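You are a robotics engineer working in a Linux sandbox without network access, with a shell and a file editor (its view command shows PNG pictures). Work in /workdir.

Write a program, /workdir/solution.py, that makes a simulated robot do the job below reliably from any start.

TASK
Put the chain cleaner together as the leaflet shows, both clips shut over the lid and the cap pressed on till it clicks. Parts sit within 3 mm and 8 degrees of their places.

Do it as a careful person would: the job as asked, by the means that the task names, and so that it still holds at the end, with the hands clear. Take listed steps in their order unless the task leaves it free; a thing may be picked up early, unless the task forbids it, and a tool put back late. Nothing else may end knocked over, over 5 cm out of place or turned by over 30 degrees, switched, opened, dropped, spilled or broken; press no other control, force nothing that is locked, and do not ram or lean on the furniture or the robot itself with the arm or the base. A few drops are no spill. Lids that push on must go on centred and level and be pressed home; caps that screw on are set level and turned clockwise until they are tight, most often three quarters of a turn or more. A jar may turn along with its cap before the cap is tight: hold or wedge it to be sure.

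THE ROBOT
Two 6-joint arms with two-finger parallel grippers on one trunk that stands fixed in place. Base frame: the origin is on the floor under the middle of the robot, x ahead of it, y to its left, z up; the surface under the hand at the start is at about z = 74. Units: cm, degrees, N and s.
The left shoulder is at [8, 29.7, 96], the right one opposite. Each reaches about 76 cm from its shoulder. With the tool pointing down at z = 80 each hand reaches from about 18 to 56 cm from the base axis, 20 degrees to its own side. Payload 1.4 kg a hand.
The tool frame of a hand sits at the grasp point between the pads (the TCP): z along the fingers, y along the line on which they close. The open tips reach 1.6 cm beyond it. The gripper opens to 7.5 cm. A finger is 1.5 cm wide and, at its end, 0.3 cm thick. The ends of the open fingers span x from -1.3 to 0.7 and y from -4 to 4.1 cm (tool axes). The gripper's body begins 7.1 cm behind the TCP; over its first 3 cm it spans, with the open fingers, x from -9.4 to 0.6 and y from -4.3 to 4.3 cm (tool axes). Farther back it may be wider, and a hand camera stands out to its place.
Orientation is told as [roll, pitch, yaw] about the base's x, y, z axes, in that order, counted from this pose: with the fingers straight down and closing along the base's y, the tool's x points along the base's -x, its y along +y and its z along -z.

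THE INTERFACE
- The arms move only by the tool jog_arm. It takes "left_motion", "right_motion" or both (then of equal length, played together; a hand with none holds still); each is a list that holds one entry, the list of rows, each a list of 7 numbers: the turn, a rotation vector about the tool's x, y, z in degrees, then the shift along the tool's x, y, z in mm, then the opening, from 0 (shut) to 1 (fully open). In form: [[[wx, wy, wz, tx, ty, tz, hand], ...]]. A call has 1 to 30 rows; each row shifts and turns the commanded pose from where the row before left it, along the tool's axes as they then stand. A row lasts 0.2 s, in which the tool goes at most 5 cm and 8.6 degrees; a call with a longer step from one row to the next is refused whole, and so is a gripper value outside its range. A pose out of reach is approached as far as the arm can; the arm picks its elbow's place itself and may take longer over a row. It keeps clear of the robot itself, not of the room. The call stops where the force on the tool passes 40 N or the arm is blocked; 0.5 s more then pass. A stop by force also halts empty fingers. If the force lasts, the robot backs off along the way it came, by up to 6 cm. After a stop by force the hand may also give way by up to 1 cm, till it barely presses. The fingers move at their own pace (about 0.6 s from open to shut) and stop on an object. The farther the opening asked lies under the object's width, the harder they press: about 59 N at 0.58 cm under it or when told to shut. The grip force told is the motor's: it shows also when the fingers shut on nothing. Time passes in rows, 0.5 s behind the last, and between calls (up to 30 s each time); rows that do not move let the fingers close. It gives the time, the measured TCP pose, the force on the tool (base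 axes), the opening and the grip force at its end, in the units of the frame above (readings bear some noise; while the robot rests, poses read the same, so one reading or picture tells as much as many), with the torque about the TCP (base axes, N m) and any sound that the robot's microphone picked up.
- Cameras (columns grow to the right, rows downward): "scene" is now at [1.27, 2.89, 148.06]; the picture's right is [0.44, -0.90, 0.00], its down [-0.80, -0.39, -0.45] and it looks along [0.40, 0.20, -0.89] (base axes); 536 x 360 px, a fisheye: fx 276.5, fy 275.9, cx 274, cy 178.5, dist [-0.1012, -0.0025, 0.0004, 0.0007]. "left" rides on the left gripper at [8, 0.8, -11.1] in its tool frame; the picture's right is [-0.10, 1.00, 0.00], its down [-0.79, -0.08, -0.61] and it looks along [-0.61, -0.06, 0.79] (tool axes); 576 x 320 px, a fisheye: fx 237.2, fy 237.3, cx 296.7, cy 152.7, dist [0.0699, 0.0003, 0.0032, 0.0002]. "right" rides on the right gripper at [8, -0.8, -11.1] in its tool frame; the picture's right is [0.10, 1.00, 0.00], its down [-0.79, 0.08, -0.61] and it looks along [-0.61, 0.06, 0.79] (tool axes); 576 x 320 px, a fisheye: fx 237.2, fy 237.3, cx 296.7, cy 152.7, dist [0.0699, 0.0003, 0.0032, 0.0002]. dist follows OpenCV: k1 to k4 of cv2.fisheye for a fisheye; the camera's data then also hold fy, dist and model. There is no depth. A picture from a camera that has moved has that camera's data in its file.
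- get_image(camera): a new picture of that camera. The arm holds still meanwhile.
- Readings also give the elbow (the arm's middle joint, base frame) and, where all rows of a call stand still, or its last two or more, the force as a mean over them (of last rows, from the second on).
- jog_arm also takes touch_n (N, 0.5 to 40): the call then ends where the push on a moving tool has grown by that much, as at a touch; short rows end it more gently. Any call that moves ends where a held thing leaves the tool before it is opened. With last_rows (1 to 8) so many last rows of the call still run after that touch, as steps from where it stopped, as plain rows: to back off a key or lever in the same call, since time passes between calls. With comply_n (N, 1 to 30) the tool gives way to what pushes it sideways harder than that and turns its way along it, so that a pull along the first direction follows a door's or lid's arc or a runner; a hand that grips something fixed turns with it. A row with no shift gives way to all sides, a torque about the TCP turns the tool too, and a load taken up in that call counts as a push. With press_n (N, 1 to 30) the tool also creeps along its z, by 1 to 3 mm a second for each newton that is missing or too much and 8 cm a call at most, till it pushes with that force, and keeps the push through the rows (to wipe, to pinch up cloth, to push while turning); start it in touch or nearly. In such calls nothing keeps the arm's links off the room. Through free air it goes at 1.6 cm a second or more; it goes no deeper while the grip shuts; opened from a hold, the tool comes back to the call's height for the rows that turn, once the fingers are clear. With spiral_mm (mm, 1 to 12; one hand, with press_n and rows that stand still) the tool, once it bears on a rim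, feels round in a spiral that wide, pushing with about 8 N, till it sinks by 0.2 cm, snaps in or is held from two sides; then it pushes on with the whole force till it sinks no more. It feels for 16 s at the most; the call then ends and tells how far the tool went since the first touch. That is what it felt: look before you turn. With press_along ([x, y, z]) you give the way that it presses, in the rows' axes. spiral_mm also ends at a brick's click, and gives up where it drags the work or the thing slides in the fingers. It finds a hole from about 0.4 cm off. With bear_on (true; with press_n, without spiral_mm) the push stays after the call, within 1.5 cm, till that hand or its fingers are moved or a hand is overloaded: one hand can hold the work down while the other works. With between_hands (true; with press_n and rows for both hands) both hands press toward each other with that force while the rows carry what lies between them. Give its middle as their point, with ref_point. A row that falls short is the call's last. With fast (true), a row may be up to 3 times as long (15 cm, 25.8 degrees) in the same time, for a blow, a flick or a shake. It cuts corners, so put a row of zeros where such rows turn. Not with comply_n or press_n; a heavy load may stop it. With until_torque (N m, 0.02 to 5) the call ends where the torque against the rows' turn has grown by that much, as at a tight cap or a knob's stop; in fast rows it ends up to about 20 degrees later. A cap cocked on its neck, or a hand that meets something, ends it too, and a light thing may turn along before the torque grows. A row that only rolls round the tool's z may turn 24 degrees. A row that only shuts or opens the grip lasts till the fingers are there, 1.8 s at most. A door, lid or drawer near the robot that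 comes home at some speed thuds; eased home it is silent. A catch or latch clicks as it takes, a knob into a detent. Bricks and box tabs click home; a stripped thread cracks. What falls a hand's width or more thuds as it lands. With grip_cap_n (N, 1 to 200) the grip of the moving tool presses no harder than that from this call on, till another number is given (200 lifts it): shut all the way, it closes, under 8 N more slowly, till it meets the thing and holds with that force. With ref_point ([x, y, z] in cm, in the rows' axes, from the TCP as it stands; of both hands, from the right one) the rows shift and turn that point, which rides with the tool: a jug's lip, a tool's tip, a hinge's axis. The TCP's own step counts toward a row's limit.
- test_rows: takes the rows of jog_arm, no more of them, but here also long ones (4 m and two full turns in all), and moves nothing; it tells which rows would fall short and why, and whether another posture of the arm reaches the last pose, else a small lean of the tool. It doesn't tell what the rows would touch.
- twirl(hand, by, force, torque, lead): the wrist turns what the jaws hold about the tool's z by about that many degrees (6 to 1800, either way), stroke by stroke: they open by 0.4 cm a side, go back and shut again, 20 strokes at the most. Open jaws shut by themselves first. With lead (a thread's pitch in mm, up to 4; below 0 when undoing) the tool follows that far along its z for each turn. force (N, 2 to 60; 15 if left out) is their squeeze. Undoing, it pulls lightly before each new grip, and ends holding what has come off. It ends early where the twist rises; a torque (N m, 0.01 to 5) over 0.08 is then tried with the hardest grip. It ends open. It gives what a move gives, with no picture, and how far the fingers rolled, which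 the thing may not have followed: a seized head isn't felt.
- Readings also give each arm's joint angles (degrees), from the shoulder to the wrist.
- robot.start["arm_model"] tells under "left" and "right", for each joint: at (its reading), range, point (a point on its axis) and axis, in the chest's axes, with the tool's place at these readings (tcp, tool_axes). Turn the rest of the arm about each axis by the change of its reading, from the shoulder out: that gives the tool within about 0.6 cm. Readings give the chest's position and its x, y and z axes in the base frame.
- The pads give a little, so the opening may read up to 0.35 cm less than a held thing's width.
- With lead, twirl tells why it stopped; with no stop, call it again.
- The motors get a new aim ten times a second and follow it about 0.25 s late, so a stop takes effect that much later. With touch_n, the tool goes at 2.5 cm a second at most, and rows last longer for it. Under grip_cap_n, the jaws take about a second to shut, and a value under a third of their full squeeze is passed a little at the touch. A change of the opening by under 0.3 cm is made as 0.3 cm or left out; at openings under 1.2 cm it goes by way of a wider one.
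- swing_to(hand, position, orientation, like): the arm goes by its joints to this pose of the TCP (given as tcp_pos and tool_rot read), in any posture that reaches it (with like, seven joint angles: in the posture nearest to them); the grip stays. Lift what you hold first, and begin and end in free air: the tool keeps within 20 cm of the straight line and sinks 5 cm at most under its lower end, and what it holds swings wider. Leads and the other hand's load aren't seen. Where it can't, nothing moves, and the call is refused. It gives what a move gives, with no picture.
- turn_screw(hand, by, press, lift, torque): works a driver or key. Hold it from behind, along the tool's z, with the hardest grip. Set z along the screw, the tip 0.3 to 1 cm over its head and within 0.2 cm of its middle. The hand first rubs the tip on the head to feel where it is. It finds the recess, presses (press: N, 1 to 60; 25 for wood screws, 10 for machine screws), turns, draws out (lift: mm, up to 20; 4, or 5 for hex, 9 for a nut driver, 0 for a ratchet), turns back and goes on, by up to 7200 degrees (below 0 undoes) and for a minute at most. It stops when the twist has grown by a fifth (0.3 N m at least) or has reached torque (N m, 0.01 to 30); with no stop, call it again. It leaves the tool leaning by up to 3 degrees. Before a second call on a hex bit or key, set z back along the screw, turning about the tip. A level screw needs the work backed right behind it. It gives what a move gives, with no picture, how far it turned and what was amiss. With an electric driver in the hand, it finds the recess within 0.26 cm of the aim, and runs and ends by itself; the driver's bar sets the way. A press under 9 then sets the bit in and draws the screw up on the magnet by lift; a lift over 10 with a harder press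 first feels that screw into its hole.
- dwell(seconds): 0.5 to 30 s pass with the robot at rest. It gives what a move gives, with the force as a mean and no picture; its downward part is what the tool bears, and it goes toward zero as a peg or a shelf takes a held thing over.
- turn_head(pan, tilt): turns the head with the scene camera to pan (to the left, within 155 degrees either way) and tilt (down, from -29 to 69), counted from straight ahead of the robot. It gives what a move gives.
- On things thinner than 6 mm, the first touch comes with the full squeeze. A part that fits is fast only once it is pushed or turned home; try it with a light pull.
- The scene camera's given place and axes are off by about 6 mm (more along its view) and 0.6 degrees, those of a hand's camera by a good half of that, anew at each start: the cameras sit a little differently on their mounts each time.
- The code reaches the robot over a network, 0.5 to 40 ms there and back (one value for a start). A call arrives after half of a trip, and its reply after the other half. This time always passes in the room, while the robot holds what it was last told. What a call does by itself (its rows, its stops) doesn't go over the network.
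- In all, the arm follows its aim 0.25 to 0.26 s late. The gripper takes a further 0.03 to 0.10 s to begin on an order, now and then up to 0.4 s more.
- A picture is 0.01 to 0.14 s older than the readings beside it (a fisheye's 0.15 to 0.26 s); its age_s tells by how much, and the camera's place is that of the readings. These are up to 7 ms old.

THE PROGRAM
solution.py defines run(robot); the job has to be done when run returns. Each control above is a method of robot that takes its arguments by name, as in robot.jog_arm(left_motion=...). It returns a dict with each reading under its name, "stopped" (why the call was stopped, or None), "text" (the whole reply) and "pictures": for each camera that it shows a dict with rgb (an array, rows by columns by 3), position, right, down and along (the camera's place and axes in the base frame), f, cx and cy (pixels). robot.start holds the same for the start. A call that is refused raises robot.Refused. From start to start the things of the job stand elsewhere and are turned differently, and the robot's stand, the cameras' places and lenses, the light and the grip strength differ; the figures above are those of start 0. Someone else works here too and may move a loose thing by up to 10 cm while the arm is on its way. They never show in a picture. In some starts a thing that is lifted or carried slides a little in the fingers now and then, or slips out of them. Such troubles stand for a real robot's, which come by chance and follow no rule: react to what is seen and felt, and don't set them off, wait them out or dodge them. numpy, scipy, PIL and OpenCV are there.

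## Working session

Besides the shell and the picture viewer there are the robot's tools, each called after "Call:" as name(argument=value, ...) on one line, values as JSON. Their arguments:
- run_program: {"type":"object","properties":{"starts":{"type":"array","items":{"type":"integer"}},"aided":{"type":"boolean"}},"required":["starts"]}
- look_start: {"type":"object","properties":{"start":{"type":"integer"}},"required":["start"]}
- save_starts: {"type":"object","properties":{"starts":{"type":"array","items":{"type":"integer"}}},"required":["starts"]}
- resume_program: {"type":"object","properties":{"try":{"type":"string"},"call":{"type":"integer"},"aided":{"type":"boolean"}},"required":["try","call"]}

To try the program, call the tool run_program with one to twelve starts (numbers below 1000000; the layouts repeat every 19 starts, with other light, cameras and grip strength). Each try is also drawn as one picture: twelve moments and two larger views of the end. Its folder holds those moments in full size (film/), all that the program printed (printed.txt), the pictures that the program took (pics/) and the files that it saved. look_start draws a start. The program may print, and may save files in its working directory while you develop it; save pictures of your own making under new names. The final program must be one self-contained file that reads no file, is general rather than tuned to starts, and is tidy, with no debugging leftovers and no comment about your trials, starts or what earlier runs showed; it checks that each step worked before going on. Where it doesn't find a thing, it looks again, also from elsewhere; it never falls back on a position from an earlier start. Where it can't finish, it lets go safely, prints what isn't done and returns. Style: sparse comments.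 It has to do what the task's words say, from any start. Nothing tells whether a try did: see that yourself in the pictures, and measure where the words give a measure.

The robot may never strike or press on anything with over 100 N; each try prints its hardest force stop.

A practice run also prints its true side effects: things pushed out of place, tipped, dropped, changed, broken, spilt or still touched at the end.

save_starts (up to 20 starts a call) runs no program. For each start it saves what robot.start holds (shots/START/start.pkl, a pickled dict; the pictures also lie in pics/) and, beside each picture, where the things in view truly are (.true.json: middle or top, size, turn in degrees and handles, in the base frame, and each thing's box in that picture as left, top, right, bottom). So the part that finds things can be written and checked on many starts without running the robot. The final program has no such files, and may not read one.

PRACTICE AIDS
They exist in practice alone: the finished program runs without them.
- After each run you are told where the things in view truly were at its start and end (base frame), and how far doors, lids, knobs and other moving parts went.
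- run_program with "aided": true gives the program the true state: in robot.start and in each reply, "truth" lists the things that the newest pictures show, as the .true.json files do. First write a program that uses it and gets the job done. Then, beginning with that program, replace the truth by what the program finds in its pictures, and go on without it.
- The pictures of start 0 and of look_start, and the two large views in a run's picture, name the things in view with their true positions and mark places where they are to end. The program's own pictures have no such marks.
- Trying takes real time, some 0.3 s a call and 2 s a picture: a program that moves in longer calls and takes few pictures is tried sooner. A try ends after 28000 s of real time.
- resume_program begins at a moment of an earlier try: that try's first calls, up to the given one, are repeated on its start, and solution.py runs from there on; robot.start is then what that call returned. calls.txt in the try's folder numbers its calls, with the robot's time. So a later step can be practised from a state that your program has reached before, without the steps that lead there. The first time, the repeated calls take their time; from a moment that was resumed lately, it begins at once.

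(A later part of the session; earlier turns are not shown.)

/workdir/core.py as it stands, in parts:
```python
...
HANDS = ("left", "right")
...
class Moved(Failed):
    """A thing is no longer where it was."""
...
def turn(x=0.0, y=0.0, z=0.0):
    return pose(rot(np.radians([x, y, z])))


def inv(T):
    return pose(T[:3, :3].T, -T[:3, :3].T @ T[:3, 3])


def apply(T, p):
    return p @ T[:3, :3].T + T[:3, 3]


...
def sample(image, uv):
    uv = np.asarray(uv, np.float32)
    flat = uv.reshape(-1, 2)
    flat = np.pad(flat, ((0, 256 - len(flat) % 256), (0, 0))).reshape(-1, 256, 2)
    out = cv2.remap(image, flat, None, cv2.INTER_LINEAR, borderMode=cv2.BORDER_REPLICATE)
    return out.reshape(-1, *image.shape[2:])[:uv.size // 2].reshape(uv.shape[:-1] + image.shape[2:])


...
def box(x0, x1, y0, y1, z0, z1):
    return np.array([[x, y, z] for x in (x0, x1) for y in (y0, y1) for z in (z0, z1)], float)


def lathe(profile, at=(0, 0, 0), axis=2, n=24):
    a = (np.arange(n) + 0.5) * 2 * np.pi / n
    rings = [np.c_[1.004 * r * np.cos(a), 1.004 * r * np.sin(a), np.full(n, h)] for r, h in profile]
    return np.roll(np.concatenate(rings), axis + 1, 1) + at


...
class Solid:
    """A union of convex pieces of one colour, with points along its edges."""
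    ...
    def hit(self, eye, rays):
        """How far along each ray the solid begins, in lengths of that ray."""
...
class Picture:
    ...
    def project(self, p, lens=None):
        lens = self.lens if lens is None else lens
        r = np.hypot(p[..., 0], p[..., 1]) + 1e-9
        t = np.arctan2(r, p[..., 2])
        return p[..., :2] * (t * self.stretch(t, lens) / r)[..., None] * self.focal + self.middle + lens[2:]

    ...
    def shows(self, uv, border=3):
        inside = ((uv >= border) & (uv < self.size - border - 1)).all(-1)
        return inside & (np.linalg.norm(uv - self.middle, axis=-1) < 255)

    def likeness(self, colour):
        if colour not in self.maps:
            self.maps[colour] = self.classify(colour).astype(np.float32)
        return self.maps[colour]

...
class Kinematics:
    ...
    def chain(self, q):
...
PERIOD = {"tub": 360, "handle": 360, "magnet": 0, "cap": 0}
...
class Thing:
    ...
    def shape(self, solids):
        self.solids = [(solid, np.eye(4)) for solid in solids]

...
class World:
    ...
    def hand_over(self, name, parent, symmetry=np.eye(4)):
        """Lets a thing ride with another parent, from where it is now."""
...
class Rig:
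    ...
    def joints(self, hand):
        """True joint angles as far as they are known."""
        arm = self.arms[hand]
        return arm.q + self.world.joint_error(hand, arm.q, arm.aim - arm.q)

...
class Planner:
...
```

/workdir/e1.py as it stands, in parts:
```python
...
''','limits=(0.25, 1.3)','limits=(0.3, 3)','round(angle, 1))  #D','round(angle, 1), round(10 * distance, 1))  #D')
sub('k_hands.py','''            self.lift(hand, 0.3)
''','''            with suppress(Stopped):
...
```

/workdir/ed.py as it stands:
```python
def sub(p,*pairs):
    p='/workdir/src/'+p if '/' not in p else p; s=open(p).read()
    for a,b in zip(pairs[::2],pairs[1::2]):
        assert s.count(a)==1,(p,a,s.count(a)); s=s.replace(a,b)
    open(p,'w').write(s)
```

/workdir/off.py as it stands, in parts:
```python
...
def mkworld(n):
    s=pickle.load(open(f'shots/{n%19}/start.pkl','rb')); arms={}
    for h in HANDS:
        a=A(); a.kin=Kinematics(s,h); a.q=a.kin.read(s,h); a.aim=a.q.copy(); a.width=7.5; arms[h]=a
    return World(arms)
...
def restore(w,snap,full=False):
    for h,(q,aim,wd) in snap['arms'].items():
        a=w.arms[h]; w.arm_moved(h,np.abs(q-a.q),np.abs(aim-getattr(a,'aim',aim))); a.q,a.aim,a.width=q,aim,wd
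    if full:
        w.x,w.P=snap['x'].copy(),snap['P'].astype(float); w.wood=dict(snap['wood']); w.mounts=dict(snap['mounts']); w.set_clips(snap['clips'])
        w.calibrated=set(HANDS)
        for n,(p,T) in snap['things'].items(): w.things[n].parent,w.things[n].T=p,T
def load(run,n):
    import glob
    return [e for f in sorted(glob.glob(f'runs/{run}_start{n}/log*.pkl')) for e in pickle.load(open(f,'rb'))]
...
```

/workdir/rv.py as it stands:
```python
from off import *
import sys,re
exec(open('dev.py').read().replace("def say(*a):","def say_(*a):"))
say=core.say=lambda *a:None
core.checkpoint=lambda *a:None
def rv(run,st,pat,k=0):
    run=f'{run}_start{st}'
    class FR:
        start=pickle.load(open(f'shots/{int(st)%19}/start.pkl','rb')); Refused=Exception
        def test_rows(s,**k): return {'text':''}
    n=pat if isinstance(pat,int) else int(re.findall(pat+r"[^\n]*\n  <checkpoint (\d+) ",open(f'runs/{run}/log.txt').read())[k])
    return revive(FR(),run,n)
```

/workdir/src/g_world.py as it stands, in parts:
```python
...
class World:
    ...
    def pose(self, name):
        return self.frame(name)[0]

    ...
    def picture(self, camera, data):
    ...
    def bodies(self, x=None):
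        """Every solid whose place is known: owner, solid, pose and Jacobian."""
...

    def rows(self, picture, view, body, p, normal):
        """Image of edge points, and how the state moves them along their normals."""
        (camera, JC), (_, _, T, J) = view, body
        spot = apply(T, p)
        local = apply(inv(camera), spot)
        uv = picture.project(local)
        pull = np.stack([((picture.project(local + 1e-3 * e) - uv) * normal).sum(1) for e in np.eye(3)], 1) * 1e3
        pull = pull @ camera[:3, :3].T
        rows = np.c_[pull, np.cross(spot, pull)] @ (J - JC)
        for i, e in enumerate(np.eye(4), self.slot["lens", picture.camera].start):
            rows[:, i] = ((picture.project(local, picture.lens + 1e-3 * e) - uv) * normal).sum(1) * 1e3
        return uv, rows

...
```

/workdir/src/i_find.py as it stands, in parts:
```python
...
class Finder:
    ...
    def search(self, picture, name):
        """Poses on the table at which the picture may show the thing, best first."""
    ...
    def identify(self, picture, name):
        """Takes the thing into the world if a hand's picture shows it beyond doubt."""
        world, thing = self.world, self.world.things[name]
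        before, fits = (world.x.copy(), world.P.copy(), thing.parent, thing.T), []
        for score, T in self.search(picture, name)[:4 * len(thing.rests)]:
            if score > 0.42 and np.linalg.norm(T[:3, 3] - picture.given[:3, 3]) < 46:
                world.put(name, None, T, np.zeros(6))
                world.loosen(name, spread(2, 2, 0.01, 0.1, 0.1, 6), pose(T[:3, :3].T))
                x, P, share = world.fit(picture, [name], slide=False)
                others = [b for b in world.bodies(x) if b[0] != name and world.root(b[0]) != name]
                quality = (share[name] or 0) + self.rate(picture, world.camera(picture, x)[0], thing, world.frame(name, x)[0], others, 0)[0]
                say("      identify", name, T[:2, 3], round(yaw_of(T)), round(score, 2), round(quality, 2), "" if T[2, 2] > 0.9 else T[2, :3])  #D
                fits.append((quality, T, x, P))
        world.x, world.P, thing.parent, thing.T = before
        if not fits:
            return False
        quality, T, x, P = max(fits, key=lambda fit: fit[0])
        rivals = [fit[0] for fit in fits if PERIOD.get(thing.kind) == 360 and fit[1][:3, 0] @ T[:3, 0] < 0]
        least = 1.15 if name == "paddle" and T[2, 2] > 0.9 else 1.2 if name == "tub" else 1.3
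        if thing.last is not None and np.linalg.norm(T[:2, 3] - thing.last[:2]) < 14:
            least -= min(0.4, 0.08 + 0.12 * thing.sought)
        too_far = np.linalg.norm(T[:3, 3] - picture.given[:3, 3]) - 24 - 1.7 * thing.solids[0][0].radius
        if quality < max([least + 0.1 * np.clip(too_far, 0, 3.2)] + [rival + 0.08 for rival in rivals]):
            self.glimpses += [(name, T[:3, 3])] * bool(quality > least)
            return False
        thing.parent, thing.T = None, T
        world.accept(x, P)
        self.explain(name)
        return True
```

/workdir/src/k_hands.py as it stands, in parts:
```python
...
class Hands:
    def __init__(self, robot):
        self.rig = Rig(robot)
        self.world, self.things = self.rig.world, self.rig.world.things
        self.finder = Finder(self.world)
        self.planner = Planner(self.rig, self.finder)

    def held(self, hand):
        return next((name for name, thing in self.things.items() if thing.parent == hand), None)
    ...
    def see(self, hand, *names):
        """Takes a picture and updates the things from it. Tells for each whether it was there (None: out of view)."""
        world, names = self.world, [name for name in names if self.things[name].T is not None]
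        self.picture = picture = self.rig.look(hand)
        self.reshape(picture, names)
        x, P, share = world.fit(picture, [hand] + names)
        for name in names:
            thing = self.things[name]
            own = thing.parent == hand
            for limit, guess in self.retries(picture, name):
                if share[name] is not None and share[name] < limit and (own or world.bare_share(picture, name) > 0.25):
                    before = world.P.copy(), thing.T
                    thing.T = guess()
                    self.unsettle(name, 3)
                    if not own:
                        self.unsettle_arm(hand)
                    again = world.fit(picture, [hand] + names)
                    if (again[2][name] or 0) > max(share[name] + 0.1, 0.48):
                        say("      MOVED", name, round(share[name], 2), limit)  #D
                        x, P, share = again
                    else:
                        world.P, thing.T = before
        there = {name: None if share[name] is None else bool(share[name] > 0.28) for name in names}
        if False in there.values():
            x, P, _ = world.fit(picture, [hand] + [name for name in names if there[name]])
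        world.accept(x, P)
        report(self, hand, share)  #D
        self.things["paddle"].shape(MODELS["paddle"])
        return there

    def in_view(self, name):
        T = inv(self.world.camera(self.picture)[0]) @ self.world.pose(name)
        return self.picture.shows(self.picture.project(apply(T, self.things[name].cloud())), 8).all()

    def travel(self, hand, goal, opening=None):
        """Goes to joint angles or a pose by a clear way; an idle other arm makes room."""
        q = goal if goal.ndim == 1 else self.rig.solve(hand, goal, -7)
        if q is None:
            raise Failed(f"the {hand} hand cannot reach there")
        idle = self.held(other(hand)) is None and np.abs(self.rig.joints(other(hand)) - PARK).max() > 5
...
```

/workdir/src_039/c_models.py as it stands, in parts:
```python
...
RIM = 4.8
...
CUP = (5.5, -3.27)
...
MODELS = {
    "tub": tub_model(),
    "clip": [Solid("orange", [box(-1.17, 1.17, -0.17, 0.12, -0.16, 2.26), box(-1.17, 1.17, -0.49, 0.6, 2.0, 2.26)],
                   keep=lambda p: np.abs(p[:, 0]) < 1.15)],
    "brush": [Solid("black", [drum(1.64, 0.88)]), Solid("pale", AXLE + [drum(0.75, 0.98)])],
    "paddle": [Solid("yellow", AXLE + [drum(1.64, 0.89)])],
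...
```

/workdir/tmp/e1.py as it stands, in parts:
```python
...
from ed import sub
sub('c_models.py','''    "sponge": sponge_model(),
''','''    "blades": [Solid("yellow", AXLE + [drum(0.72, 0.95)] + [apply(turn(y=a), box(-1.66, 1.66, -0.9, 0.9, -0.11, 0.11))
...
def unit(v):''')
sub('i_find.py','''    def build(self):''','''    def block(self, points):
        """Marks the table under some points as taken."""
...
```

```bash
cd /workdir && export OMP_NUM_THREADS=1 OPENBLAS_NUM_THREADS=1; python3 - <<'E'
from ed import sub
sub('c_models.py','''    "clip": [''','''    "tub hull": [Solid(None, [box(-7.8, 7.8, -2.5, 2.5, -0.2, RIM + 0.3)])],
    "clip": [''')
sub('g_world.py','''    def rows(self, picture''','''    def facing(self, picture):
        """From -1 to 1, how far a picture shows the tub's cup on the expected side and not opposite."""
        camera, T, vote = self.camera(picture)[0], self.pose("tub"), 0.0
        screens = [b[1:3] for b in self.bodies() if b[1] is not MODELS["tub"][0]] + [(MODELS["tub hull"][0], T)]
        for sign in (1, -1):
            p = apply(T, lathe([(0.95, 0.3), (0.95, 0.7), (0.95, 1.1)], (*CUP, 0)) * (sign, sign, 1))
            uv = picture.project(apply(inv(camera), p))
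            clear = picture.shows(uv)
            for solid, B in screens:
                clear &= np.isinf(solid.hit(apply(inv(B), camera[:3, 3]), (p - camera[:3, 3]) @ B[:3, :3]))
            vote += sign * np.mean(clear * (2 * sample(picture.likeness("blue"), uv) - 1))
        return np.clip(vote, -1, 1)

    def rows(self, picture''')
E
./build.sh; cat > t61.py <<'E'
from off import *
for run,n,hi in (('041',62,260),('041',58,150),('041',65,150),('041',67,150),('041',69,190),('040',55,130)):
    w=mkworld(n); o=[]
    for e in load(run,n):
        if e[0]=='pic' and e[1]!='scene' and len(e)>6 and e[5]<hi and e[6]['things']['tub'][1] is not None:
            if np.allclose(e[3]['things']['tub'][1] if e[3]['things']['tub'][1] is not None else 0,e[6]['things']['tub'][1],atol=1e-9): continue
            restore(w,e[6],True); pic=w.picture(e[1],e[2]); v=w.facing(pic)
            if v: o.append(f'{e[5]}{e[1][0]}:{v:.1f}')
    print(n,*o)
E
python3 t61.py;  grep -B7 -A3 "blocked" runs/041_start64/log.txt | grep -v "identify\|stops so far" | cut -c1-260 | head -40
```

```text
62 19l:0.6 54l:0.2 56l:0.1 58l:-0.0 60l:0.2 62l:0.6 74l:0.1 90l:-0.7 92l:-0.6 94l:-0.6 102l:-0.6 104l:-0.6 106l:-0.6 113l:-0.8 139r:-0.1 144l:-0.6 146l:-0.5 149l:-0.5 152l:-0.5 154l:-0.5 156l:-0.9 162l:-0.9 163r:-0.1 165l:-0.8 166r:-0.1 168l:-0.7 169r:-0.1 171l:-0.7 172r:-0.1 174l:-0.6 175r:-0.1 177l:-0.6 178r:-0.1 181l:-0.6 182r:-0.0 207l:-0.2 209l:-0.3 211l:-0.1 214l:-0.0 216l:-0.3 218l:-0.3 223l:-0.3 224r:-0.1 232l:0.4 237l:0.5 242l:0.5 244l:0.3 246l:0.1 248l:0.1 250l:0.1 252l:0.1 257l:0.4
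58 54r:0.6 62l:0.7 75l:0.9 77l:0.8 79l:0.7 87l:0.6 89l:0.6 91l:0.6 96l:1.0 98l:0.1 109l:1.0 121l:1.0 122r:0.1 124l:0.8 125r:0.1 127l:0.7 128r:0.1 133l:0.7 134r:0.1 140l:0.7 141r:0.1 143l:0.8 144r:0.1 147l:0.8 148r:0.0
65 31l:0.7 34l:0.7 36l:0.6 38l:0.4 41l:0.2 53l:1.0 55l:0.9 57l:0.7 59l:0.6 61l:0.6 63l:0.6 68l:0.9 70l:0.4 72l:0.3 74l:0.2 76l:0.2 78l:0.3 80l:0.9 86l:0.9 87r:0.1 89l:0.8 90r:0.1 92l:0.7 93r:0.1 95l:0.7 96r:0.1 98l:0.7 99r:0.1 101l:0.7 102r:0.1 105l:0.7 106r:0.1 126l:0.1 131l:0.1 132r:0.2 134l:0.2 135r:0.2 137l:0.2 138r:0.2 140l:0.1 141r:0.2 143l:0.2 144r:0.2 146l:0.2 147r:0.2 149l:0.2
67 42l:0.1 44l:0.4 46l:0.5 59l:0.4 61l:0.4 63l:0.1 68l:0.2 70l:0.2 72l:0.2 77l:0.4 80l:1.0 82l:0.8 84l:0.7 88l:0.5 90l:0.5 93l:0.5 98l:1.0 100l:0.7 102l:0.7 104l:0.7 108l:0.7 110l:0.7 113l:1.0 121l:1.0 122r:0.1 124l:0.8 125r:0.1 127l:0.8 128r:0.1 134l:0.8 135r:0.1 144l:0.8 145r:0.1 149l:0.7
69 16l:0.2 19r:0.5 37r:0.0 46l:0.1 62r:0.4 64r:0.6 66r:0.6 68r:0.3 70r:0.4 72r:0.4 74r:0.4 79r:0.6 87l:0.9 89l:0.8 91l:0.7 93l:0.5 95l:0.5 97l:0.5 102l:1.0 141l:1.0 145l:1.0 146r:0.1 148l:0.8 149r:0.1 151l:0.7 152r:0.1 159l:0.7 160r:0.1 171l:0.7 172r:0.1 174l:0.7 175r:0.1 177l:0.7 178r:0.1 181l:0.7 182r:0.1
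55 37l:0.1 43l:1.0 45l:0.9 47l:0.8 49l:0.6 51l:0.6 53l:0.6 58l:1.0 60l:0.6 62l:0.6 64l:0.5 68l:0.5 70l:0.6 73l:1.0 85l:1.0 86r:0.3 88l:0.8 89r:0.3 91l:0.7 92r:0.2 96l:0.7 97r:0.2 103l:0.7 104r:0.2 111l:0.7 112r:0.1 114l:0.7 115r:0.1 117l:0.7 118r:0.1 121l:0.7 122r:0.2
    PRESS 20 [-0.1, 0.9, 23.5] [ 2.   1.3 -3.4] 
      [554] l lid 0.76 tub 0.63 rel.err [-0.3 -0.8  2.7] 0.6 true [ 0.8  0.4 -1. ] y0 t0
      [555] r lid 0.95 tub 0.92 rel.err [-0.2 -1.   0.6] 0.5 true [ 0.8  0.4 -1. ] y0 t0
    SEATED lid [ 0.3 -0.6 -0.5] 1.0 1.3
STEP shut_clip (1,) 0
  <checkpoint 555 >
      route right -3.9 35 4.1
  FAILED the left arm stopped: stopped in row 26 (left hand): the arm was blocked; the commanded pose is now the measured one
  <checkpoint 564 failed>
STEP shut_clip (1,) 1
  <checkpoint 566 >
  FAILED the left arm stopped: stopped in row 3 (left hand): the arm was blocked (forearm on something outside); the commanded pose is now the measured one
  <checkpoint 567 failed>
STEP shut_clip (1,) 2
  <checkpoint 569 >
  FAILED the left arm stopped: stopped in row 4 (left hand): the arm was blocked; the commanded pose is now the measured one
  <checkpoint 570 failed>
STEP shut_clip (1,) 3
  <checkpoint 573 >
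  FAILED the left arm stopped: stopped in row 4 (left hand): the arm was blocked; the commanded pose is now the measured one
  <checkpoint 574 failed>
```

```bash
cd /workdir && export OMP_NUM_THREADS=1 OPENBLAS_NUM_THREADS=1; python3 - <<'E'
from ed import sub
sub('k_hands.py','''        self.things["paddle"].shape(MODELS["paddle"])
        return there
''','''        self.things["paddle"].shape(MODELS["paddle"])
        if there.get("tub") and self.things["tub"].parent is None:
            self.check_facing(picture)
        return there

    def check_facing(self, picture):
        self.facing = min(1.0, self.facing + self.world.facing(picture))
        if self.facing < -0.4:
            self.facing = 0.4
            self.world.hand_over("tub", None, turn(z=180))
            raise Moved("the tub stands the other way round")
''','''        self.planner = Planner(self.rig, self.finder)
''','''        self.planner = Planner(self.rig, self.finder)
        self.picture, self.facing = None, 0.0
''')
sub('i_find.py','''        for score, T in self.search(picture, name)[:4 * len(thing.rests)]:
            if score > 0.42 and''','''        found = self.search(picture, name)[:4 * len(thing.rests)]
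        for score, T in found:
            reverse = PERIOD.get(thing.kind) == 360 and T[:3, 0] @ found[0][1][:3, 0] < -0.9
            if (found[0][0] if reverse else score) > 0.42 and''')
E
./build.sh; grep "\[5[5-9][0-9]\] \(jog\|swing\)" runs/041_start64/log.txt | cut -c1-330; cat > t62.py <<'E'
from rv import *
np.set_printoptions(precision=1,suppress=True)
for n in (555,564,567,574):
    job=rv('041',64,n); w=job.world
    for h in HANDS:
        q=job.rig.joints(h); print(n,h,q,w.pose(h)[:3,3],'joints',*job.rig.arms[h].kin.chain(q)[1][2:].round(0).tolist())
E
python3 t62.py; ls runs/041_start64/film; sed -n 556,585p runs/041_start64/calls.txt | cut -c1-60 | tr '\n' ';'
```

```text
   [564] jog_arm stopped in row 26 (left hand): the arm was blocked; the commanded pose is now the measured one the left forearm leant on something, up to 15 N | stops so far: 1 | stopped in row 26 (left hand): the arm was blocked; the commanded pose is now the measured one
   [565] swing_to None stops so far: 1
   [566] swing_to None stops so far: 1
   [567] jog_arm stopped in row 3 (left hand): the arm was blocked (forearm on something outside); the commanded pose is now the measured one the left forearm leant on something, up to 23 N | stops so far: 2 | stopped in row 3 (left hand): the arm was blocked (forearm on something outside); the commanded pose is now the measured
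   [568] swing_to None stops so far: 2
   [569] swing_to None stops so far: 2
   [570] jog_arm stopped in row 4 (left hand): the arm was blocked; the commanded pose is now the measured one the left forearm leant on something, up to 20 N | stops so far: 3 | stopped in row 4 (left hand): the arm was blocked; the commanded pose is now the measured one
   [571] swing_to None stops so far: 3
   [572] swing_to None stops so far: 3
   [573] jog_arm None stops so far: 3
   [574] jog_arm stopped in row 4 (left hand): the arm was blocked; the commanded pose is now the measured one the left forearm leant on something, up to 56 N | stops so far: 4 | stopped in row 4 (left hand): the arm was blocked; the commanded pose is now the measured one
   [575] swing_to None stops so far: 4
   [576] swing_to None stops so far: 4
   [577] jog_arm None stops so far: 4
   [580] jog_arm None stops so far: 4
   [584] jog_arm None the left forearm leant on something, up to 6 N | stops so far: 4
   [585] jog_arm None stops so far: 4
   [587] jog_arm None stops so far: 4
   [589] jog_arm None stops so far: 4
   [591] jog_arm None stops so far: 4
   [592] jog_arm None stops so far: 4
   [594] jog_arm None stops so far: 4
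   [595] jog_arm None heard: click | stops so far: 4
   [596] jog_arm None stops so far: 4
   [597] jog_arm None stops so far: 4
555 left [11.9 28.5 98.  54.9 89.8 -0.3] [38.2 23.4 86.1] joints [20.0, 27.0, 119.0] [43.0, 22.0, 109.0] [47.0, 21.0, 102.0] [43.0, 22.0, 99.0]
555 right [ 44.1  33.4 102.4 -10.9  82.9  -0.5] [44.1  9.5 87.5] joints [18.0, -18.0, 118.0] [33.0, -4.0, 105.0] [39.0, 2.0, 104.0] [39.0, 3.0, 98.0]
564 left [-13.7  49.2  71.7  80.7  55.8 -35.9] [41.2 31.3 86.8] joints [27.0, 35.0, 113.0] [51.0, 41.0, 106.0] [52.0, 41.0, 97.0] [48.0, 38.0, 96.0]
564 right [-44.9  -5.4  99.9  84.8  90.2  -0.3] [ 20.2 -44.5 102.5] joints [6.0, -30.0, 122.0] [23.0, -47.0, 126.0] [26.0, -50.0, 119.0] [23.0, -47.0, 115.0]
567 left [-13.6  52.3  69.5  79.7  53.1 -35.9] [42.3 30.8 85.6] joints [28.0, 35.0, 112.0] [52.0, 41.0, 104.0] [53.0, 41.0, 96.0] [48.0, 38.0, 95.0]
567 right [-44.9  -5.3  99.9  84.8  90.1  -0.3] [ 20.3 -44.5 102.5] joints [6.0, -30.0, 122.0] [23.0, -47.0, 126.0] [26.0, -50.0, 119.0] [23.0, -47.0, 115.0]
574 left [-13.3  56.6  67.6  80.3  48.6 -35.4] [42.7 29.5 84.3] joints [29.0, 36.0, 111.0] [52.0, 41.0, 102.0] [53.0, 41.0, 93.0] [49.0, 38.0, 93.0]
574 right [-44.9  -5.3  99.9  84.8  90.1  -0.3] [ 20.3 -44.5 102.5] joints [6.0, -30.0, 122.0] [23.0, -47.0, 126.0] [26.0, -50.0, 119.0] [23.0, -47.0, 115.0]
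00_0s.png
01_23s.png
02_74s.png
03_125s.png
04_188s.png
05_302s.png
06_426s.png
07_659s.png
08_772s.png
09_908s.png
10_1121s.png
11_1209s.png
556 946.5 s test_rows;557 946.6 s test_rows;558 946.7 s test_rows;559 946.9 s test_rows;560 953.6 s jog_arm;561 956.1 s jog_arm;562 956.4 s test_rows;563 956.6 s test_rows;564 962.2 s jog_arm;565 962.9 s swing_to;566 963.7 s swing_to;567 964.9 s jog_arm;568 965.6 s swing_to;569 966.4 s swing_to;570 967.7 s jog_arm;571 968.5 s swing_to;572 969.2 s swing_to;573 972.0 s jog_arm;574 973.3 s jog_arm;575 974.1 s swing_to;576 974.8 s swing_to;577 977.8 s jog_arm;578 977.9 s test_rows;579 978.2 s test_rows;580 984.8 s jog_arm;581 984.9 s test_rows;582 985.1 s test_rows;583 985.2 s test_rows;584 991.8 s jog_arm;585 993.0 s jog_arm;
```

```bash
cd /workdir && ls && wc -l src/*.py && cat build.sh fl.sh seg.sh && ls runs 2>/dev/null | tail -5
```

```text
__pycache__
build.sh
core.py
crop.py
crops.py
dev.py
e1.py
ed.py
exp.py
exp_h.py
exp_lid.py
exp_r.py
exp_self.py
exp_sp.py
exp_sw.py
exp_t.py
fl.sh
geo.py
hops.py
lay.pkl
lg.sh
lib0.py
lib1.py
mont.py
off.py
pics
plotlay.py
raw.py
relerr.py
rep.py
res.sh
runs
rv.py
seg.sh
shots
show.py
shp.py
solution.py
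src
src_027
src_031
src_035
src_037
src_039
start0
t1.py
t10.py
t11.py
t12.py
t13.py
t14.py
t15.py
t16.py
t17.py
t18.py
t19.py
t2.py
t20.py
t21.py
t22.py
t23.py
t24.py
t25.py
t26.py
t27.py
t28.py
t3.py
t30.py
t31.py
t32.py
t33.py
t34.py
t35.py
t36.py
t37.py
t38.py
t39.py
t4.py
t40.py
t41.py
t42.py
t42b.py
t43.py
t44.py
t45.py
t46.py
t47.py
t5.py
t50.py
t51.py
t52.py
t53.py
t54.py
t55.py
t56.py
t57.py
t58.py
t59.py
t6.py
t60.py
t61.py
t62.py
t7.py
t8.py
t9.py
tmp
tubm.py
   100 src/a_base.py
    77 src/b_shapes.py
    63 src/c_models.py
   131 src/d_picture.py
    74 src/e_kin.py
   351 src/g_world.py
   178 src/h_rig.py
   168 src/i_find.py
   339 src/j_plan.py
   274 src/k_hands.py
   520 src/m_job.py
    11 src/z_run.py
  2286 total
#!/bin/bash
cd /workdir; cat src/[a-y]_*.py > core.py
if [ "$1" = final ]; then cat core.py src/z_run.py | grep -v '#D$' > solution.py; else cat core.py dev.py ${1:-exp.py} > solution.py; fi
python3 -m py_compile solution.py
#!/bin/bash
# fl.sh RUN : failures and outcome of each start
for d in $(ls -d runs/$1_start* | sort -t t -k3 -n); do echo -n "${d##*start}: "; grep -v "stops so far" $d/log.txt | awk '/^STEP/ {step=$2 $3 $4} /FAILED/ {sub(/ *FAILED /,""); if ($0==last) c++; else {if (c) printf "(x%d) ", c+1; c=0; printf "; %s", $0; last=$0}} /^ALL DONE|^NOT DONE|Error|^cpu/ {if (c) printf "(x%d)", c+1; c=0; printf " | %s", substr($0,1,60)}' | sed 's/the //g'; echo; done
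#!/bin/bash
# seg.sh RUN START 'failure text' before after : log around the first such line
grep -v "stops so far\|identify\|checkpoint\|  view\|  route" runs/$1_start$2/log.txt | grep -m1 -B$4 -A$5 "$3" | cut -c1-${6:-150}
041_start65
041_start66
041_start67
041_start68
041_start69
```

```bash
cd /workdir && cat src/j_plan.py
```

```text
# ---------------------------------------------------------------- planning

AROUND = range(0, 360, 15)
# Ways to grip: point in the thing, how far the tips go past it, width, turns of the tool, cost.
# The first one, with its first turn, is the grip for fitting the part.
WHEEL_GRIPS = [((0, 0, 1.25), 0.4, 1.8, (0,), 0), ((0, 0, 0.1), 0.6, 3.3, (90, 270), 1)]
GRIPS = {
    "tub": [((-2.7, 0, 4.2), 0.6, 4.4, (0, 180), 0), ((3.6, 0, 4.3), 0.6, 4.4, (0, 180), 1.5)],
    "magnet": [((0, 0, 1.75), 0.45, 1.6, (270,), 0)],
    "sponge": [((0, 0, 4.85), 0.45, 3.6, (0,), 0), ((0, 0, 4.2), 0.6, 2.0, (90,), 0.3),
               ((0, 0, 4.9), 0.65, 4.0, range(10, 175, 5), 2)],
    "brush": WHEEL_GRIPS,
    "paddle": WHEEL_GRIPS,
    "handle": [((0, 0.3, 1.1), 0.7, 2.1, (270, 90), 0)],
    "lid": [((-1.5, 0, 2.25), 0.5, 4.4, (0,), 0), ((0, 0, 3.4), 0.4, 1.3, AROUND[:12], 1.5)],
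    "cap": [((0, 0, 0.75), 0.45, 2.1, (0,), 0)],
}
FITTING_TILTS = {"magnet": (-8, 0), "handle": (-3, 5), "sponge": (0, 15), "lid": (0, 12), "cap": (0, 15)}
TILTS = (0, 15, 30, 40, 48, 56, 60, 64, -15)
RAISING_TILTS = (-38, -44, -50)
END_OVER_END = {"sponge": shift(z=5.37) @ turn(x=180)}
APART = 3.0
LENS = (8.4, 0, -12)
BALLS = np.array([[*LENS, 2.4], [3.5, 0, -12, 2.2], [-4.4, 0, -9.5, 5.2], [-4.4, 0, -15, 4.2]])
FINGER_BALLS = np.array([[0, 0.2, 0.9, 0.9], [-0.9, 0.4, -1, 1.6], [-1.2, 1.1, -4.3, 2.2], [-4, 0.9, -3.8, 2.0], [-8, 1.2, -5.2, 2.1]])


def grasp(point, depth, yaw, tilt):
    return shift(*point) @ turn(z=yaw) @ turn(y=-tilt) @ pose(DOWN) @ shift(z=depth - 1.6)


def symmetries(kind, lying):
    turns = [turn(z=a) for a in {0: AROUND, 180: (0, 180), 360: (0,)}[PERIOD.get(kind, 180)]]
    if kind in REST:
        return [S @ turn(y=-a) for S in turns for a in TILTS]
    return turns + [END_OVER_END[kind] @ S for S in turns if lying]


def other(hand):
    return HANDS[hand == "left"]


def home(q):
    return np.r_[min(q[0], 50), PARK[1:5], q[5]]


class Pick:
    def __init__(self, cost, hand, symmetry, grip, width):
        self.cost, self.hand, self.symmetry, self.grip, self.width = cost, hand, symmetry, grip, width
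        self.opening = min(OPEN, width + 1.7)


class Planner:
    def __init__(self, rig, finder):
        self.rig, self.world, self.finder = rig, rig.world, finder
        self.random = np.random.default_rng(0)
        self.stubborn = Counter()  # how often no way was found to move a thing
        self.fingers = [MODELS[name][0].cloud for name in ("finger+", "finger-")]

    def obstacles(self, *without):
        return [b for b in self.world.bodies() if b[0] not in HANDS + without and self.world.root(b[0]) not in without]

    @staticmethod
    def distance(p, obstacles):
        d = np.full(len(p), 9.0)
        for _, solid, T, _ in obstacles:
            near = np.linalg.norm(p - apply(T, solid.centre), axis=1) < solid.radius + 7
            if near.any():
                d[near] = np.minimum(d[near], solid.distance(apply(inv(T), p[near])))
        return d

    def balls(self, hand, q, width):
        """The arm and hand as spheres: centres and radii."""
        _, joints, T = self.rig.arms[hand].kin.chain(q)
        own = np.concatenate([BALLS] + [(FINGER_BALLS + (0, width / 2, 0, 0)) * (1, s, 1, 1) for s in (-1, 1)])
        links = np.concatenate([np.linspace(a, b, 6)[1:] for a, b in zip(joints[1:5], joints[2:])])
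        return apply(self.world.base(hand)[0], np.r_[apply(T, own[:, :3]), links]), np.r_[own[:, 3], np.full(len(links), 4.2)]

    def claim(self, hand, q=None, width=None):
        """The spheres where the robot reckons them, with the room that it keeps around its links."""
        arm = self.rig.arms[hand]
        read = arm.q if q is None else q - self.world.joint_error(hand, q, np.zeros(6))
        centres, radii = self.balls(hand, read, arm.width if width is None else width)
        return apply(inv(self.world.base(hand)[0]), centres), radii + (np.arange(len(radii)) >= 14)

    @staticmethod
    def apart(a, b):
        return (np.linalg.norm(a[0][:, None] - b[0], axis=2) - a[1][:, None] - b[1]).min()

    def near_body(self, hand, q):
        centres, radii = self.balls(hand, q, OPEN)
        return q[2] > 142 or q[0] > 70 or (centres[:14, 0] - radii[:14]).min() < 17

    def strain(self, hand, T, margin=2.0):
        """Joint angles for a pose and a cost that grows toward the joints' limits, or None."""
        q = self.rig.solve(hand, T, margin)
        if q is None:
            return None
        kin = self.rig.arms[hand].kin
        room = np.r_[np.minimum(q - kin.low, kin.high - q), q[2] - 25, 150 - q[2], 75 - q[0]].clip(0)
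        return q, np.exp(-room / 8).sum() + (abs(q[4] - 90) / 70) ** 2 + (q[5] / 170) ** 2

    def hand_cost(self, hand, T, opening, obstacles, near_body=np.inf, margin=0.3):
        """Cost of bringing the hand down to a pose; infinite where it would not fit."""
        found = self.strain(hand, T)
        if found is None or self.rig.solve(hand, shift(z=4) @ T) is None:
            return np.inf
        tips = np.concatenate([apply(T @ shift(y=s * opening / 2), cloud) for s, cloud in zip((1, -1), self.fingers)])
        centres, radii = (np.delete(v, np.s_[4:14], 0) for v in self.balls(hand, found[0], opening))
        fine = min(self.distance(tips + (0, 0, up), obstacles).min() for up in (0, 2))
        coarse = (np.minimum(self.distance(centres, obstacles), centres[:, 2] - TABLE) - radii).min()
        clutter = min(self.finder.clearance(tips).min(), (self.finder.clearance(centres) - radii).min())
        if fine < margin or coarse < 0.2 or tips[:, 2].min() < TABLE + 0.1 or clutter < -3:
            return np.inf
        return (found[1] + (tilt_of(T) / 45) ** 2 + 1.5 * max(0, 1.2 - fine) + max(0, 1.5 - coarse)
                + 1.2 * max(0, 1.5 - clutter) + (near_body if self.near_body(hand, found[0]) else 0))

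    def permitted(self, hand, T, opening):
        ends = [self.rig.solve(hand, shift(z=up) @ T, -2) for up in (4, -0.3)]
        if ends[0] is None or ends[1] is None:
            return False
        path = self.rig.joint_path(hand, [home(ends[0])] + ends)
        return not any(self.near_body(hand, q) for q in ends) or self.rig.hindrance(hand, path, opening) in (None, "arm")

    def picks(self, name, hand, fitting, count=1, at=None):
        """Ways to take a thing, best first."""
        thing = self.world.things[name]
        at, obstacles, out = self.world.pose(name) if at is None else at, self.obstacles(name), []
        rolls, lying = thing.kind in REST, thing.kind in END_OVER_END and at[2, 2] < 0.5
        for i, (point, depth, width, yaws, cost) in enumerate(GRIPS[thing.kind][:1 if fitting else None]):
            tilts = FITTING_TILTS.get(thing.kind, (0,)) if fitting or (rolls and i == 0) else RAISING_TILTS if lying else TILTS
            for symmetry in [np.eye(4)] if rolls and i else symmetries(thing.kind, lying):
                for yaw in yaws[:1 if fitting else None]:
                    for k, tilt in enumerate(tilts):
                        T = at @ symmetry @ grasp(point, depth, yaw, tilt)
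                        if thing.parent is None and abs(T[2, 1]) > 0.2:
                            continue
                        low = apply(T, np.array([[0.55, 0, 1.6], [-0.55, 0, 1.6]]))[:, 2].min()
                        T = shift(z=max(0, TABLE + 0.28 - low)) @ T
                        pick = Pick(cost + 0.4 * k * fitting, hand, symmetry, inv(at @ symmetry) @ T, width)
                        pick.cost += self.hand_cost(hand, T, pick.opening, obstacles, np.inf if fitting else 1.5, 0.0 if thing.parent else 0.3)
                        out.append(pick)
        out = sorted((p for p in out if p.cost < np.inf), key=lambda p: p.cost)[:40]
        return list(islice((p for p in out if self.permitted(hand, at @ p.symmetry @ p.grip, p.opening)), count))

    def work_zone(self, tub):
        """Points on the table that the tub, its handle and the fingers around them need."""
        zone = np.r_[np.mgrid[-8:9:2, -5:6:2].reshape(2, -1).T, np.mgrid[-6:-1:2, -12:-5:2].reshape(2, -1).T, [[6, -7], [8, -7]]]
        return apply(tub, np.c_[zone, np.full(len(zone), 0.8)])

    def near(self, points, gap, but):
        """The loose things within a gap of some points, the nearest first."""
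        gaps = {name: self.distance(points, [b for b in self.obstacles() if self.world.root(b[0]) == name]).min()
                for name, thing in self.world.things.items() if name != but and thing.T is not None and thing.parent is None}
        return [name for name in sorted(gaps, key=gaps.get) if gaps[name] < gap]

    def in_the_way(self, tub):
        return self.near(self.work_zone(tub), 1.6, "tub")

    def work_cost(self, tub):
        """How awkward it is to fit the parts with the tub in this pose."""
        offset = tub[:2, 3] - self.rig.arms["left"].kin.foot
        radius, azimuth = np.linalg.norm(offset), np.degrees(np.arctan2(offset[1], offset[0]))
        room = self.finder.clearance(np.r_[self.work_zone(tub), apply(tub, box(9, 11, -2, 2, 6.5, 6.5))]).min()
        return (((radius - 31) / 6) ** 2 + ((azimuth + 24) / 16) ** 2 + (wrap(yaw_of(tub) - azimuth) / 12) ** 2
                + 4 * max(0, 2 - room) + 3 * max(0, 35.5 - tub[0, 3]))

    def site_cost(self, tub):
        return self.work_cost(tub) + sum(1.5 + 3 * self.stubborn[name] for name in self.in_the_way(tub))

    def work_pose(self):
        foot = self.rig.arms["left"].kin.foot
        poses = [shift(*foot, TABLE) @ turn(z=a) @ shift(x=r) for a in range(-44, 5, 4) for r in np.arange(27, 40, 1.5)]
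        return min(sorted(poses, key=self.work_cost)[:60], key=self.site_cost)

    def spots(self, name, site):
        """Free places on the table near the left arm, best first: cost and pose.
        They lie off the site for the work, and for the tub on the way to it."""
        thing, obstacles, out = self.world.things[name], self.obstacles(name), []
        zone, cloud = self.work_zone(site), self.world.cloud(name)[::3]
        foot = self.rig.arms["left"].kin.foot
        for x, y in np.mgrid[24:66:2.5, -19:54:2.5].reshape(2, -1).T:
            radius = np.linalg.norm((x, y) - foot)
            for yaw in range(0, min(PERIOD.get(thing.kind, 180), 360) or 1, 30) if 24 < radius < 56 else ():
                T = thing.on_table(x, y, yaw)
                p = apply(T, cloud)
                room, cost = self.finder.clearance(p * (1, 1, 0)).min() - 1, ((radius - 36) / 11) ** 2
                if name == "tub":
                    cost += 4.5 + abs(wrap(yaw - yaw_of(site))) / 60 + np.linalg.norm((x, y) - site[:2, 3]) / 15
                else:
                    room = min(room, np.linalg.norm(p[:, None, :2] - zone[:, :2], axis=2).min() - 0.5)
                if room > 1.5:
                    room = min(room, self.distance(p, obstacles).min())
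                if room > 1.5:
                    out.append((cost + 0.5 * max(0, 4.5 - room), T))
        return sorted(out, key=lambda t: t[0])

    def transfer(self, name, goals, then_fit):
        """The best way to carry a thing to one of the goals: a pick, and the pose in which it is put down."""
        thing, obstacles = self.world.things[name], self.obstacles(name)
        picks = sorted((p for hand in HANDS for p in self.picks(name, hand, False, 8)), key=lambda p: p.cost)
        turns = np.arange(0, 360, PERIOD.get(thing.kind, 180) or 30)
        best = (np.inf, None, None)
        for cost, goal in goals:
            if not picks or cost + picks[0].cost > best[0]:
                break
            ways = []
            for pick in picks:
                for T in (goal @ turn(z=a) @ (pick.symmetry if thing.kind in REST else np.eye(4)) for a in turns):
                    found = self.strain(pick.hand, T @ pick.grip)
                    if found is not None:
                        ways.append((pick.cost + found[1], pick, T))
            for _, pick, T in sorted(ways, key=lambda w: w[0])[:3]:
                total = cost + pick.cost + 0.7 * self.hand_cost(pick.hand, T @ pick.grip, pick.opening, obstacles)
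                if total < best[0] and then_fit:
                    total += min([p.cost for p in self.picks(name, "left", True, at=goal)] + [8])
                if total < best[0]:
                    best = total, pick, T
        return best

    def set_down(self, name, goals):
        """The best of the goals for a thing as it is held."""
        thing, obstacles = self.world.things[name], self.obstacles(name)
        turns, ways = np.arange(0, 360, PERIOD.get(thing.kind, 180) or 30), []
        for cost, goal in goals:
            for T in (goal @ turn(z=a) for a in turns):
                found = self.strain(thing.parent, T @ inv(thing.T))
                ways += [] if found is None else [(cost + found[1], cost, T)]
        ways = [(cost + self.hand_cost(thing.parent, T @ inv(thing.T), thing.width + 1.5, obstacles), T)
                for _, cost, T in sorted(ways, key=lambda w: w[0])[:60]]
        return min(ways + [(1e3, None)], key=lambda w: w[0])[1]

    def room(self, centres, radii, obstacles):
        free = np.minimum(self.distance(centres, obstacles), self.finder.clearance(centres))
        return (np.minimum(free, centres[:, 2] - TABLE) - radii).min()

    def view(self, hand, points, wish, opening=OPEN, keep_clear=(), blockers=(), aside=0):
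        """Joint angles from which the hand's camera sees some points well. wish gives the cost of a direction."""
        mount, obstacles, now = self.world.mounts[hand], self.obstacles(), self.rig.joints(hand)
        target, picture = points.mean(0), self.world.latest[hand]
        low, high = np.array([(19, -360, 17, -100, 12, -aside), (36, 720, 88, 100, 22, aside)])

        def judge(choice):
            distance, azimuth, elevation, roll, above, beside = choice
            sight = turn(z=azimuth) @ turn(y=elevation - 90) @ turn(z=roll) @ pose(DOWN)
            eye = shift(*target) @ sight @ shift(z=-distance)
            tool = eye @ turn(x=beside) @ turn(y=above) @ shift(*-mount[:3, 3])
            found = self.strain(hand, tool, 4)
            if found is None:
                return np.inf, None, choice
            (q, cost), eye = found, eye[:3, 3]
            claim = self.claim(hand, q, opening)
            fault = max(0, 3.3 - self.room(*self.balls(hand, q, opening), obstacles)) + 3 * self.near_body(hand, q)
            fault += max([0] + [APART + 0.6 - self.apart(claim, b) for b in keep_clear])
            fault += sum(3 * (solid.hit(apply(inv(T), eye), (target - eye)[None] @ T[:3, :3])[0] < 1) for _, solid, T, _ in blockers)
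            cost += distance / 6 + wish(sight[:3, 2]) + np.abs(q - now).sum() / 400 + (beside / 60) ** 2
            cost += 0.3 * max(0, 1 - self.finder.clearance(np.linspace(eye, target + (0, 0, 4), 6)).min())
            cost += 4 * np.mean(~picture.shows(picture.project(apply(inv(tool @ mount), points)), 10))
            return cost + 4 * fault, q if fault < 0.6 else None, choice

        found = [judge(self.random.uniform(low, high)) for _ in range(500)]
        for size in (1, 1, 0.6, 0.6, 0.3, 0.3) if keep_clear else (0.6,):
            found = sorted(found, key=lambda t: t[0])[:10]
            found += [judge(np.clip(self.random.normal(choice, size * np.array([3, 20, 8, 20, 3, 12])), low, high))
                      for _, _, choice in found for _ in range(12)]
        say("      view", min(found, key=lambda t: t[0])) if keep_clear else 0  #D
        return min([t[:2] for t in found if t[1] is not None] + [(np.inf, None)], key=lambda t: t[0])

    def burden(self, hand, q, width):
        """The spheres of an arm together with the points of what it holds."""
        centres, radii = self.balls(hand, q, width)
        for name, thing in self.world.things.items():
            if thing.parent == hand:
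                cloud = apply(self.rig.tool_at(hand, q) @ thing.T, self.world.cloud(name)[::4])
                centres, radii = np.r_[centres, cloud], np.r_[radii, np.zeros(len(cloud))]
        return centres, radii

    def margins(self, hand, path, ends):
        """The way gone at each point of a path, and the room that is wanted there."""
        points = [self.rig.tool_at(hand, q)[:3, 3] for q in path]
        gone = np.r_[0, np.cumsum(np.linalg.norm(np.diff(points, axis=0), axis=1))]
        return gone, np.minimum(3.0, np.minimum(ends[0] + 0.3 * gone, ends[1] + 0.3 * (gone[-1] - gone)) - 0.4)

    def low_ways(self, hand, goal, width, ends):
        """Paths that rise only where something stands, so that a load has not far to fall. The lowest comes first."""
        rig, start, obstacles, out = self.rig, self.rig.joints(hand), self.obstacles(hand), []
        first, middle, last = (rig.tool_at(hand, q) for q in (start, (start + goal) / 2, goal))
        across = unit(np.cross(last[:3, 3] - first[:3, 3], (0, 0, 1)))
        for via in (rig.solve(hand, shift(*d * across) @ middle) for d in (0, -5, 5, -10, 10)):
            if via is not None:
                path = [start] + rig.joint_path(hand, [via, goal], 0)
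                gone, needed = self.margins(hand, path, ends)
                rises = [next((h for h in range(20) if self.room(centres + (0, 0, h), radii, obstacles) > least + 0.3), 20)
                         for (centres, radii), least in zip((self.burden(hand, q, width) for q in path), needed)]
                rises = (rises - 0.8 * np.abs(gone[:, None] - gone)).max(1)
                path = [rig.solve(hand, shift(z=h) @ rig.tool_at(hand, q)) for q, h in zip(path, rises)]
                if all(q is not None for q in path):
                    out.append(rig.joint_path(hand, path[:1]) + path[1:-1] + list(np.linspace(path[-1], goal, int(rises[-1] / 2) + 2)))
        return sorted(out, key=lambda path: sum(rig.tool_at(hand, q)[2, 3] - TABLE - 4 for q in path))

    def high_ways(self, hand, goal):
        rig, start = self.rig, self.rig.joints(hand)

        def raised(q, height):
            T = rig.tool_at(hand, q)
            up = rig.solve(hand, shift(z=max(0, TABLE + height - T[2, 3])) @ T)
            return [] if up is None or T[2, 3] > TABLE + height - 1 else [up]

        both = [home(start), home(goal)]
        return [rig.joint_path(hand, raised(start, height) + vias + raised(goal, height) + [goal])
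                for height, vias in ((0, []), (12, []), (15, []), (18, []), (14, both[:1]), (14, both[1:]), (14, both), (0, both))]

    def route(self, hand, goal, opening, shun):
        """A joint path to the goal that keeps clear of the table's things, its distance from the other arm,
        and what would still hinder it."""
        rig, obstacles, partner = self.rig, self.obstacles(hand), self.claim(other(hand))
        width = rig.arms[hand].width if opening is None else opening
        laden = any(thing.parent == hand for thing in self.world.things.values())

        def room(q):
            spheres = self.burden(hand, q, width)
            return self.room(*spheres, obstacles), min(self.apart(b, partner) for b in (spheres, self.claim(hand, q, width)))

        ends, best = (room(rig.joints(hand))[0], room(goal)[0]), (-np.inf,)
        for path in (self.low_ways(hand, goal, width, ends) if laden else []) + self.high_ways(hand, goal):
            free, apart = np.array([room(q) for q in path]).T
            worth, apart, hindrance = min(0, (free - self.margins(hand, path, ends)[1]).min() + 0.5 * laden), apart.min(), None
            if worth > best[0] and (apart < 8 or any(self.near_body(hand, q) for q in path)):
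                hindrance = rig.hindrance(hand, path, width)
                worth, apart = worth - 50 * (hindrance not in (None, "arm")), min(apart, -8) if hindrance == "arm" else apart
            worth += shun * min(0, apart - APART)
            if worth > best[0]:
                best = worth, path, apart, hindrance
            if worth == 0:
                break
        say("      route", hand, round(best[0], 1), len(best[1]), round(best[2], 1)) if best[0] < 0 else 0  #D
        return best[1:]
```

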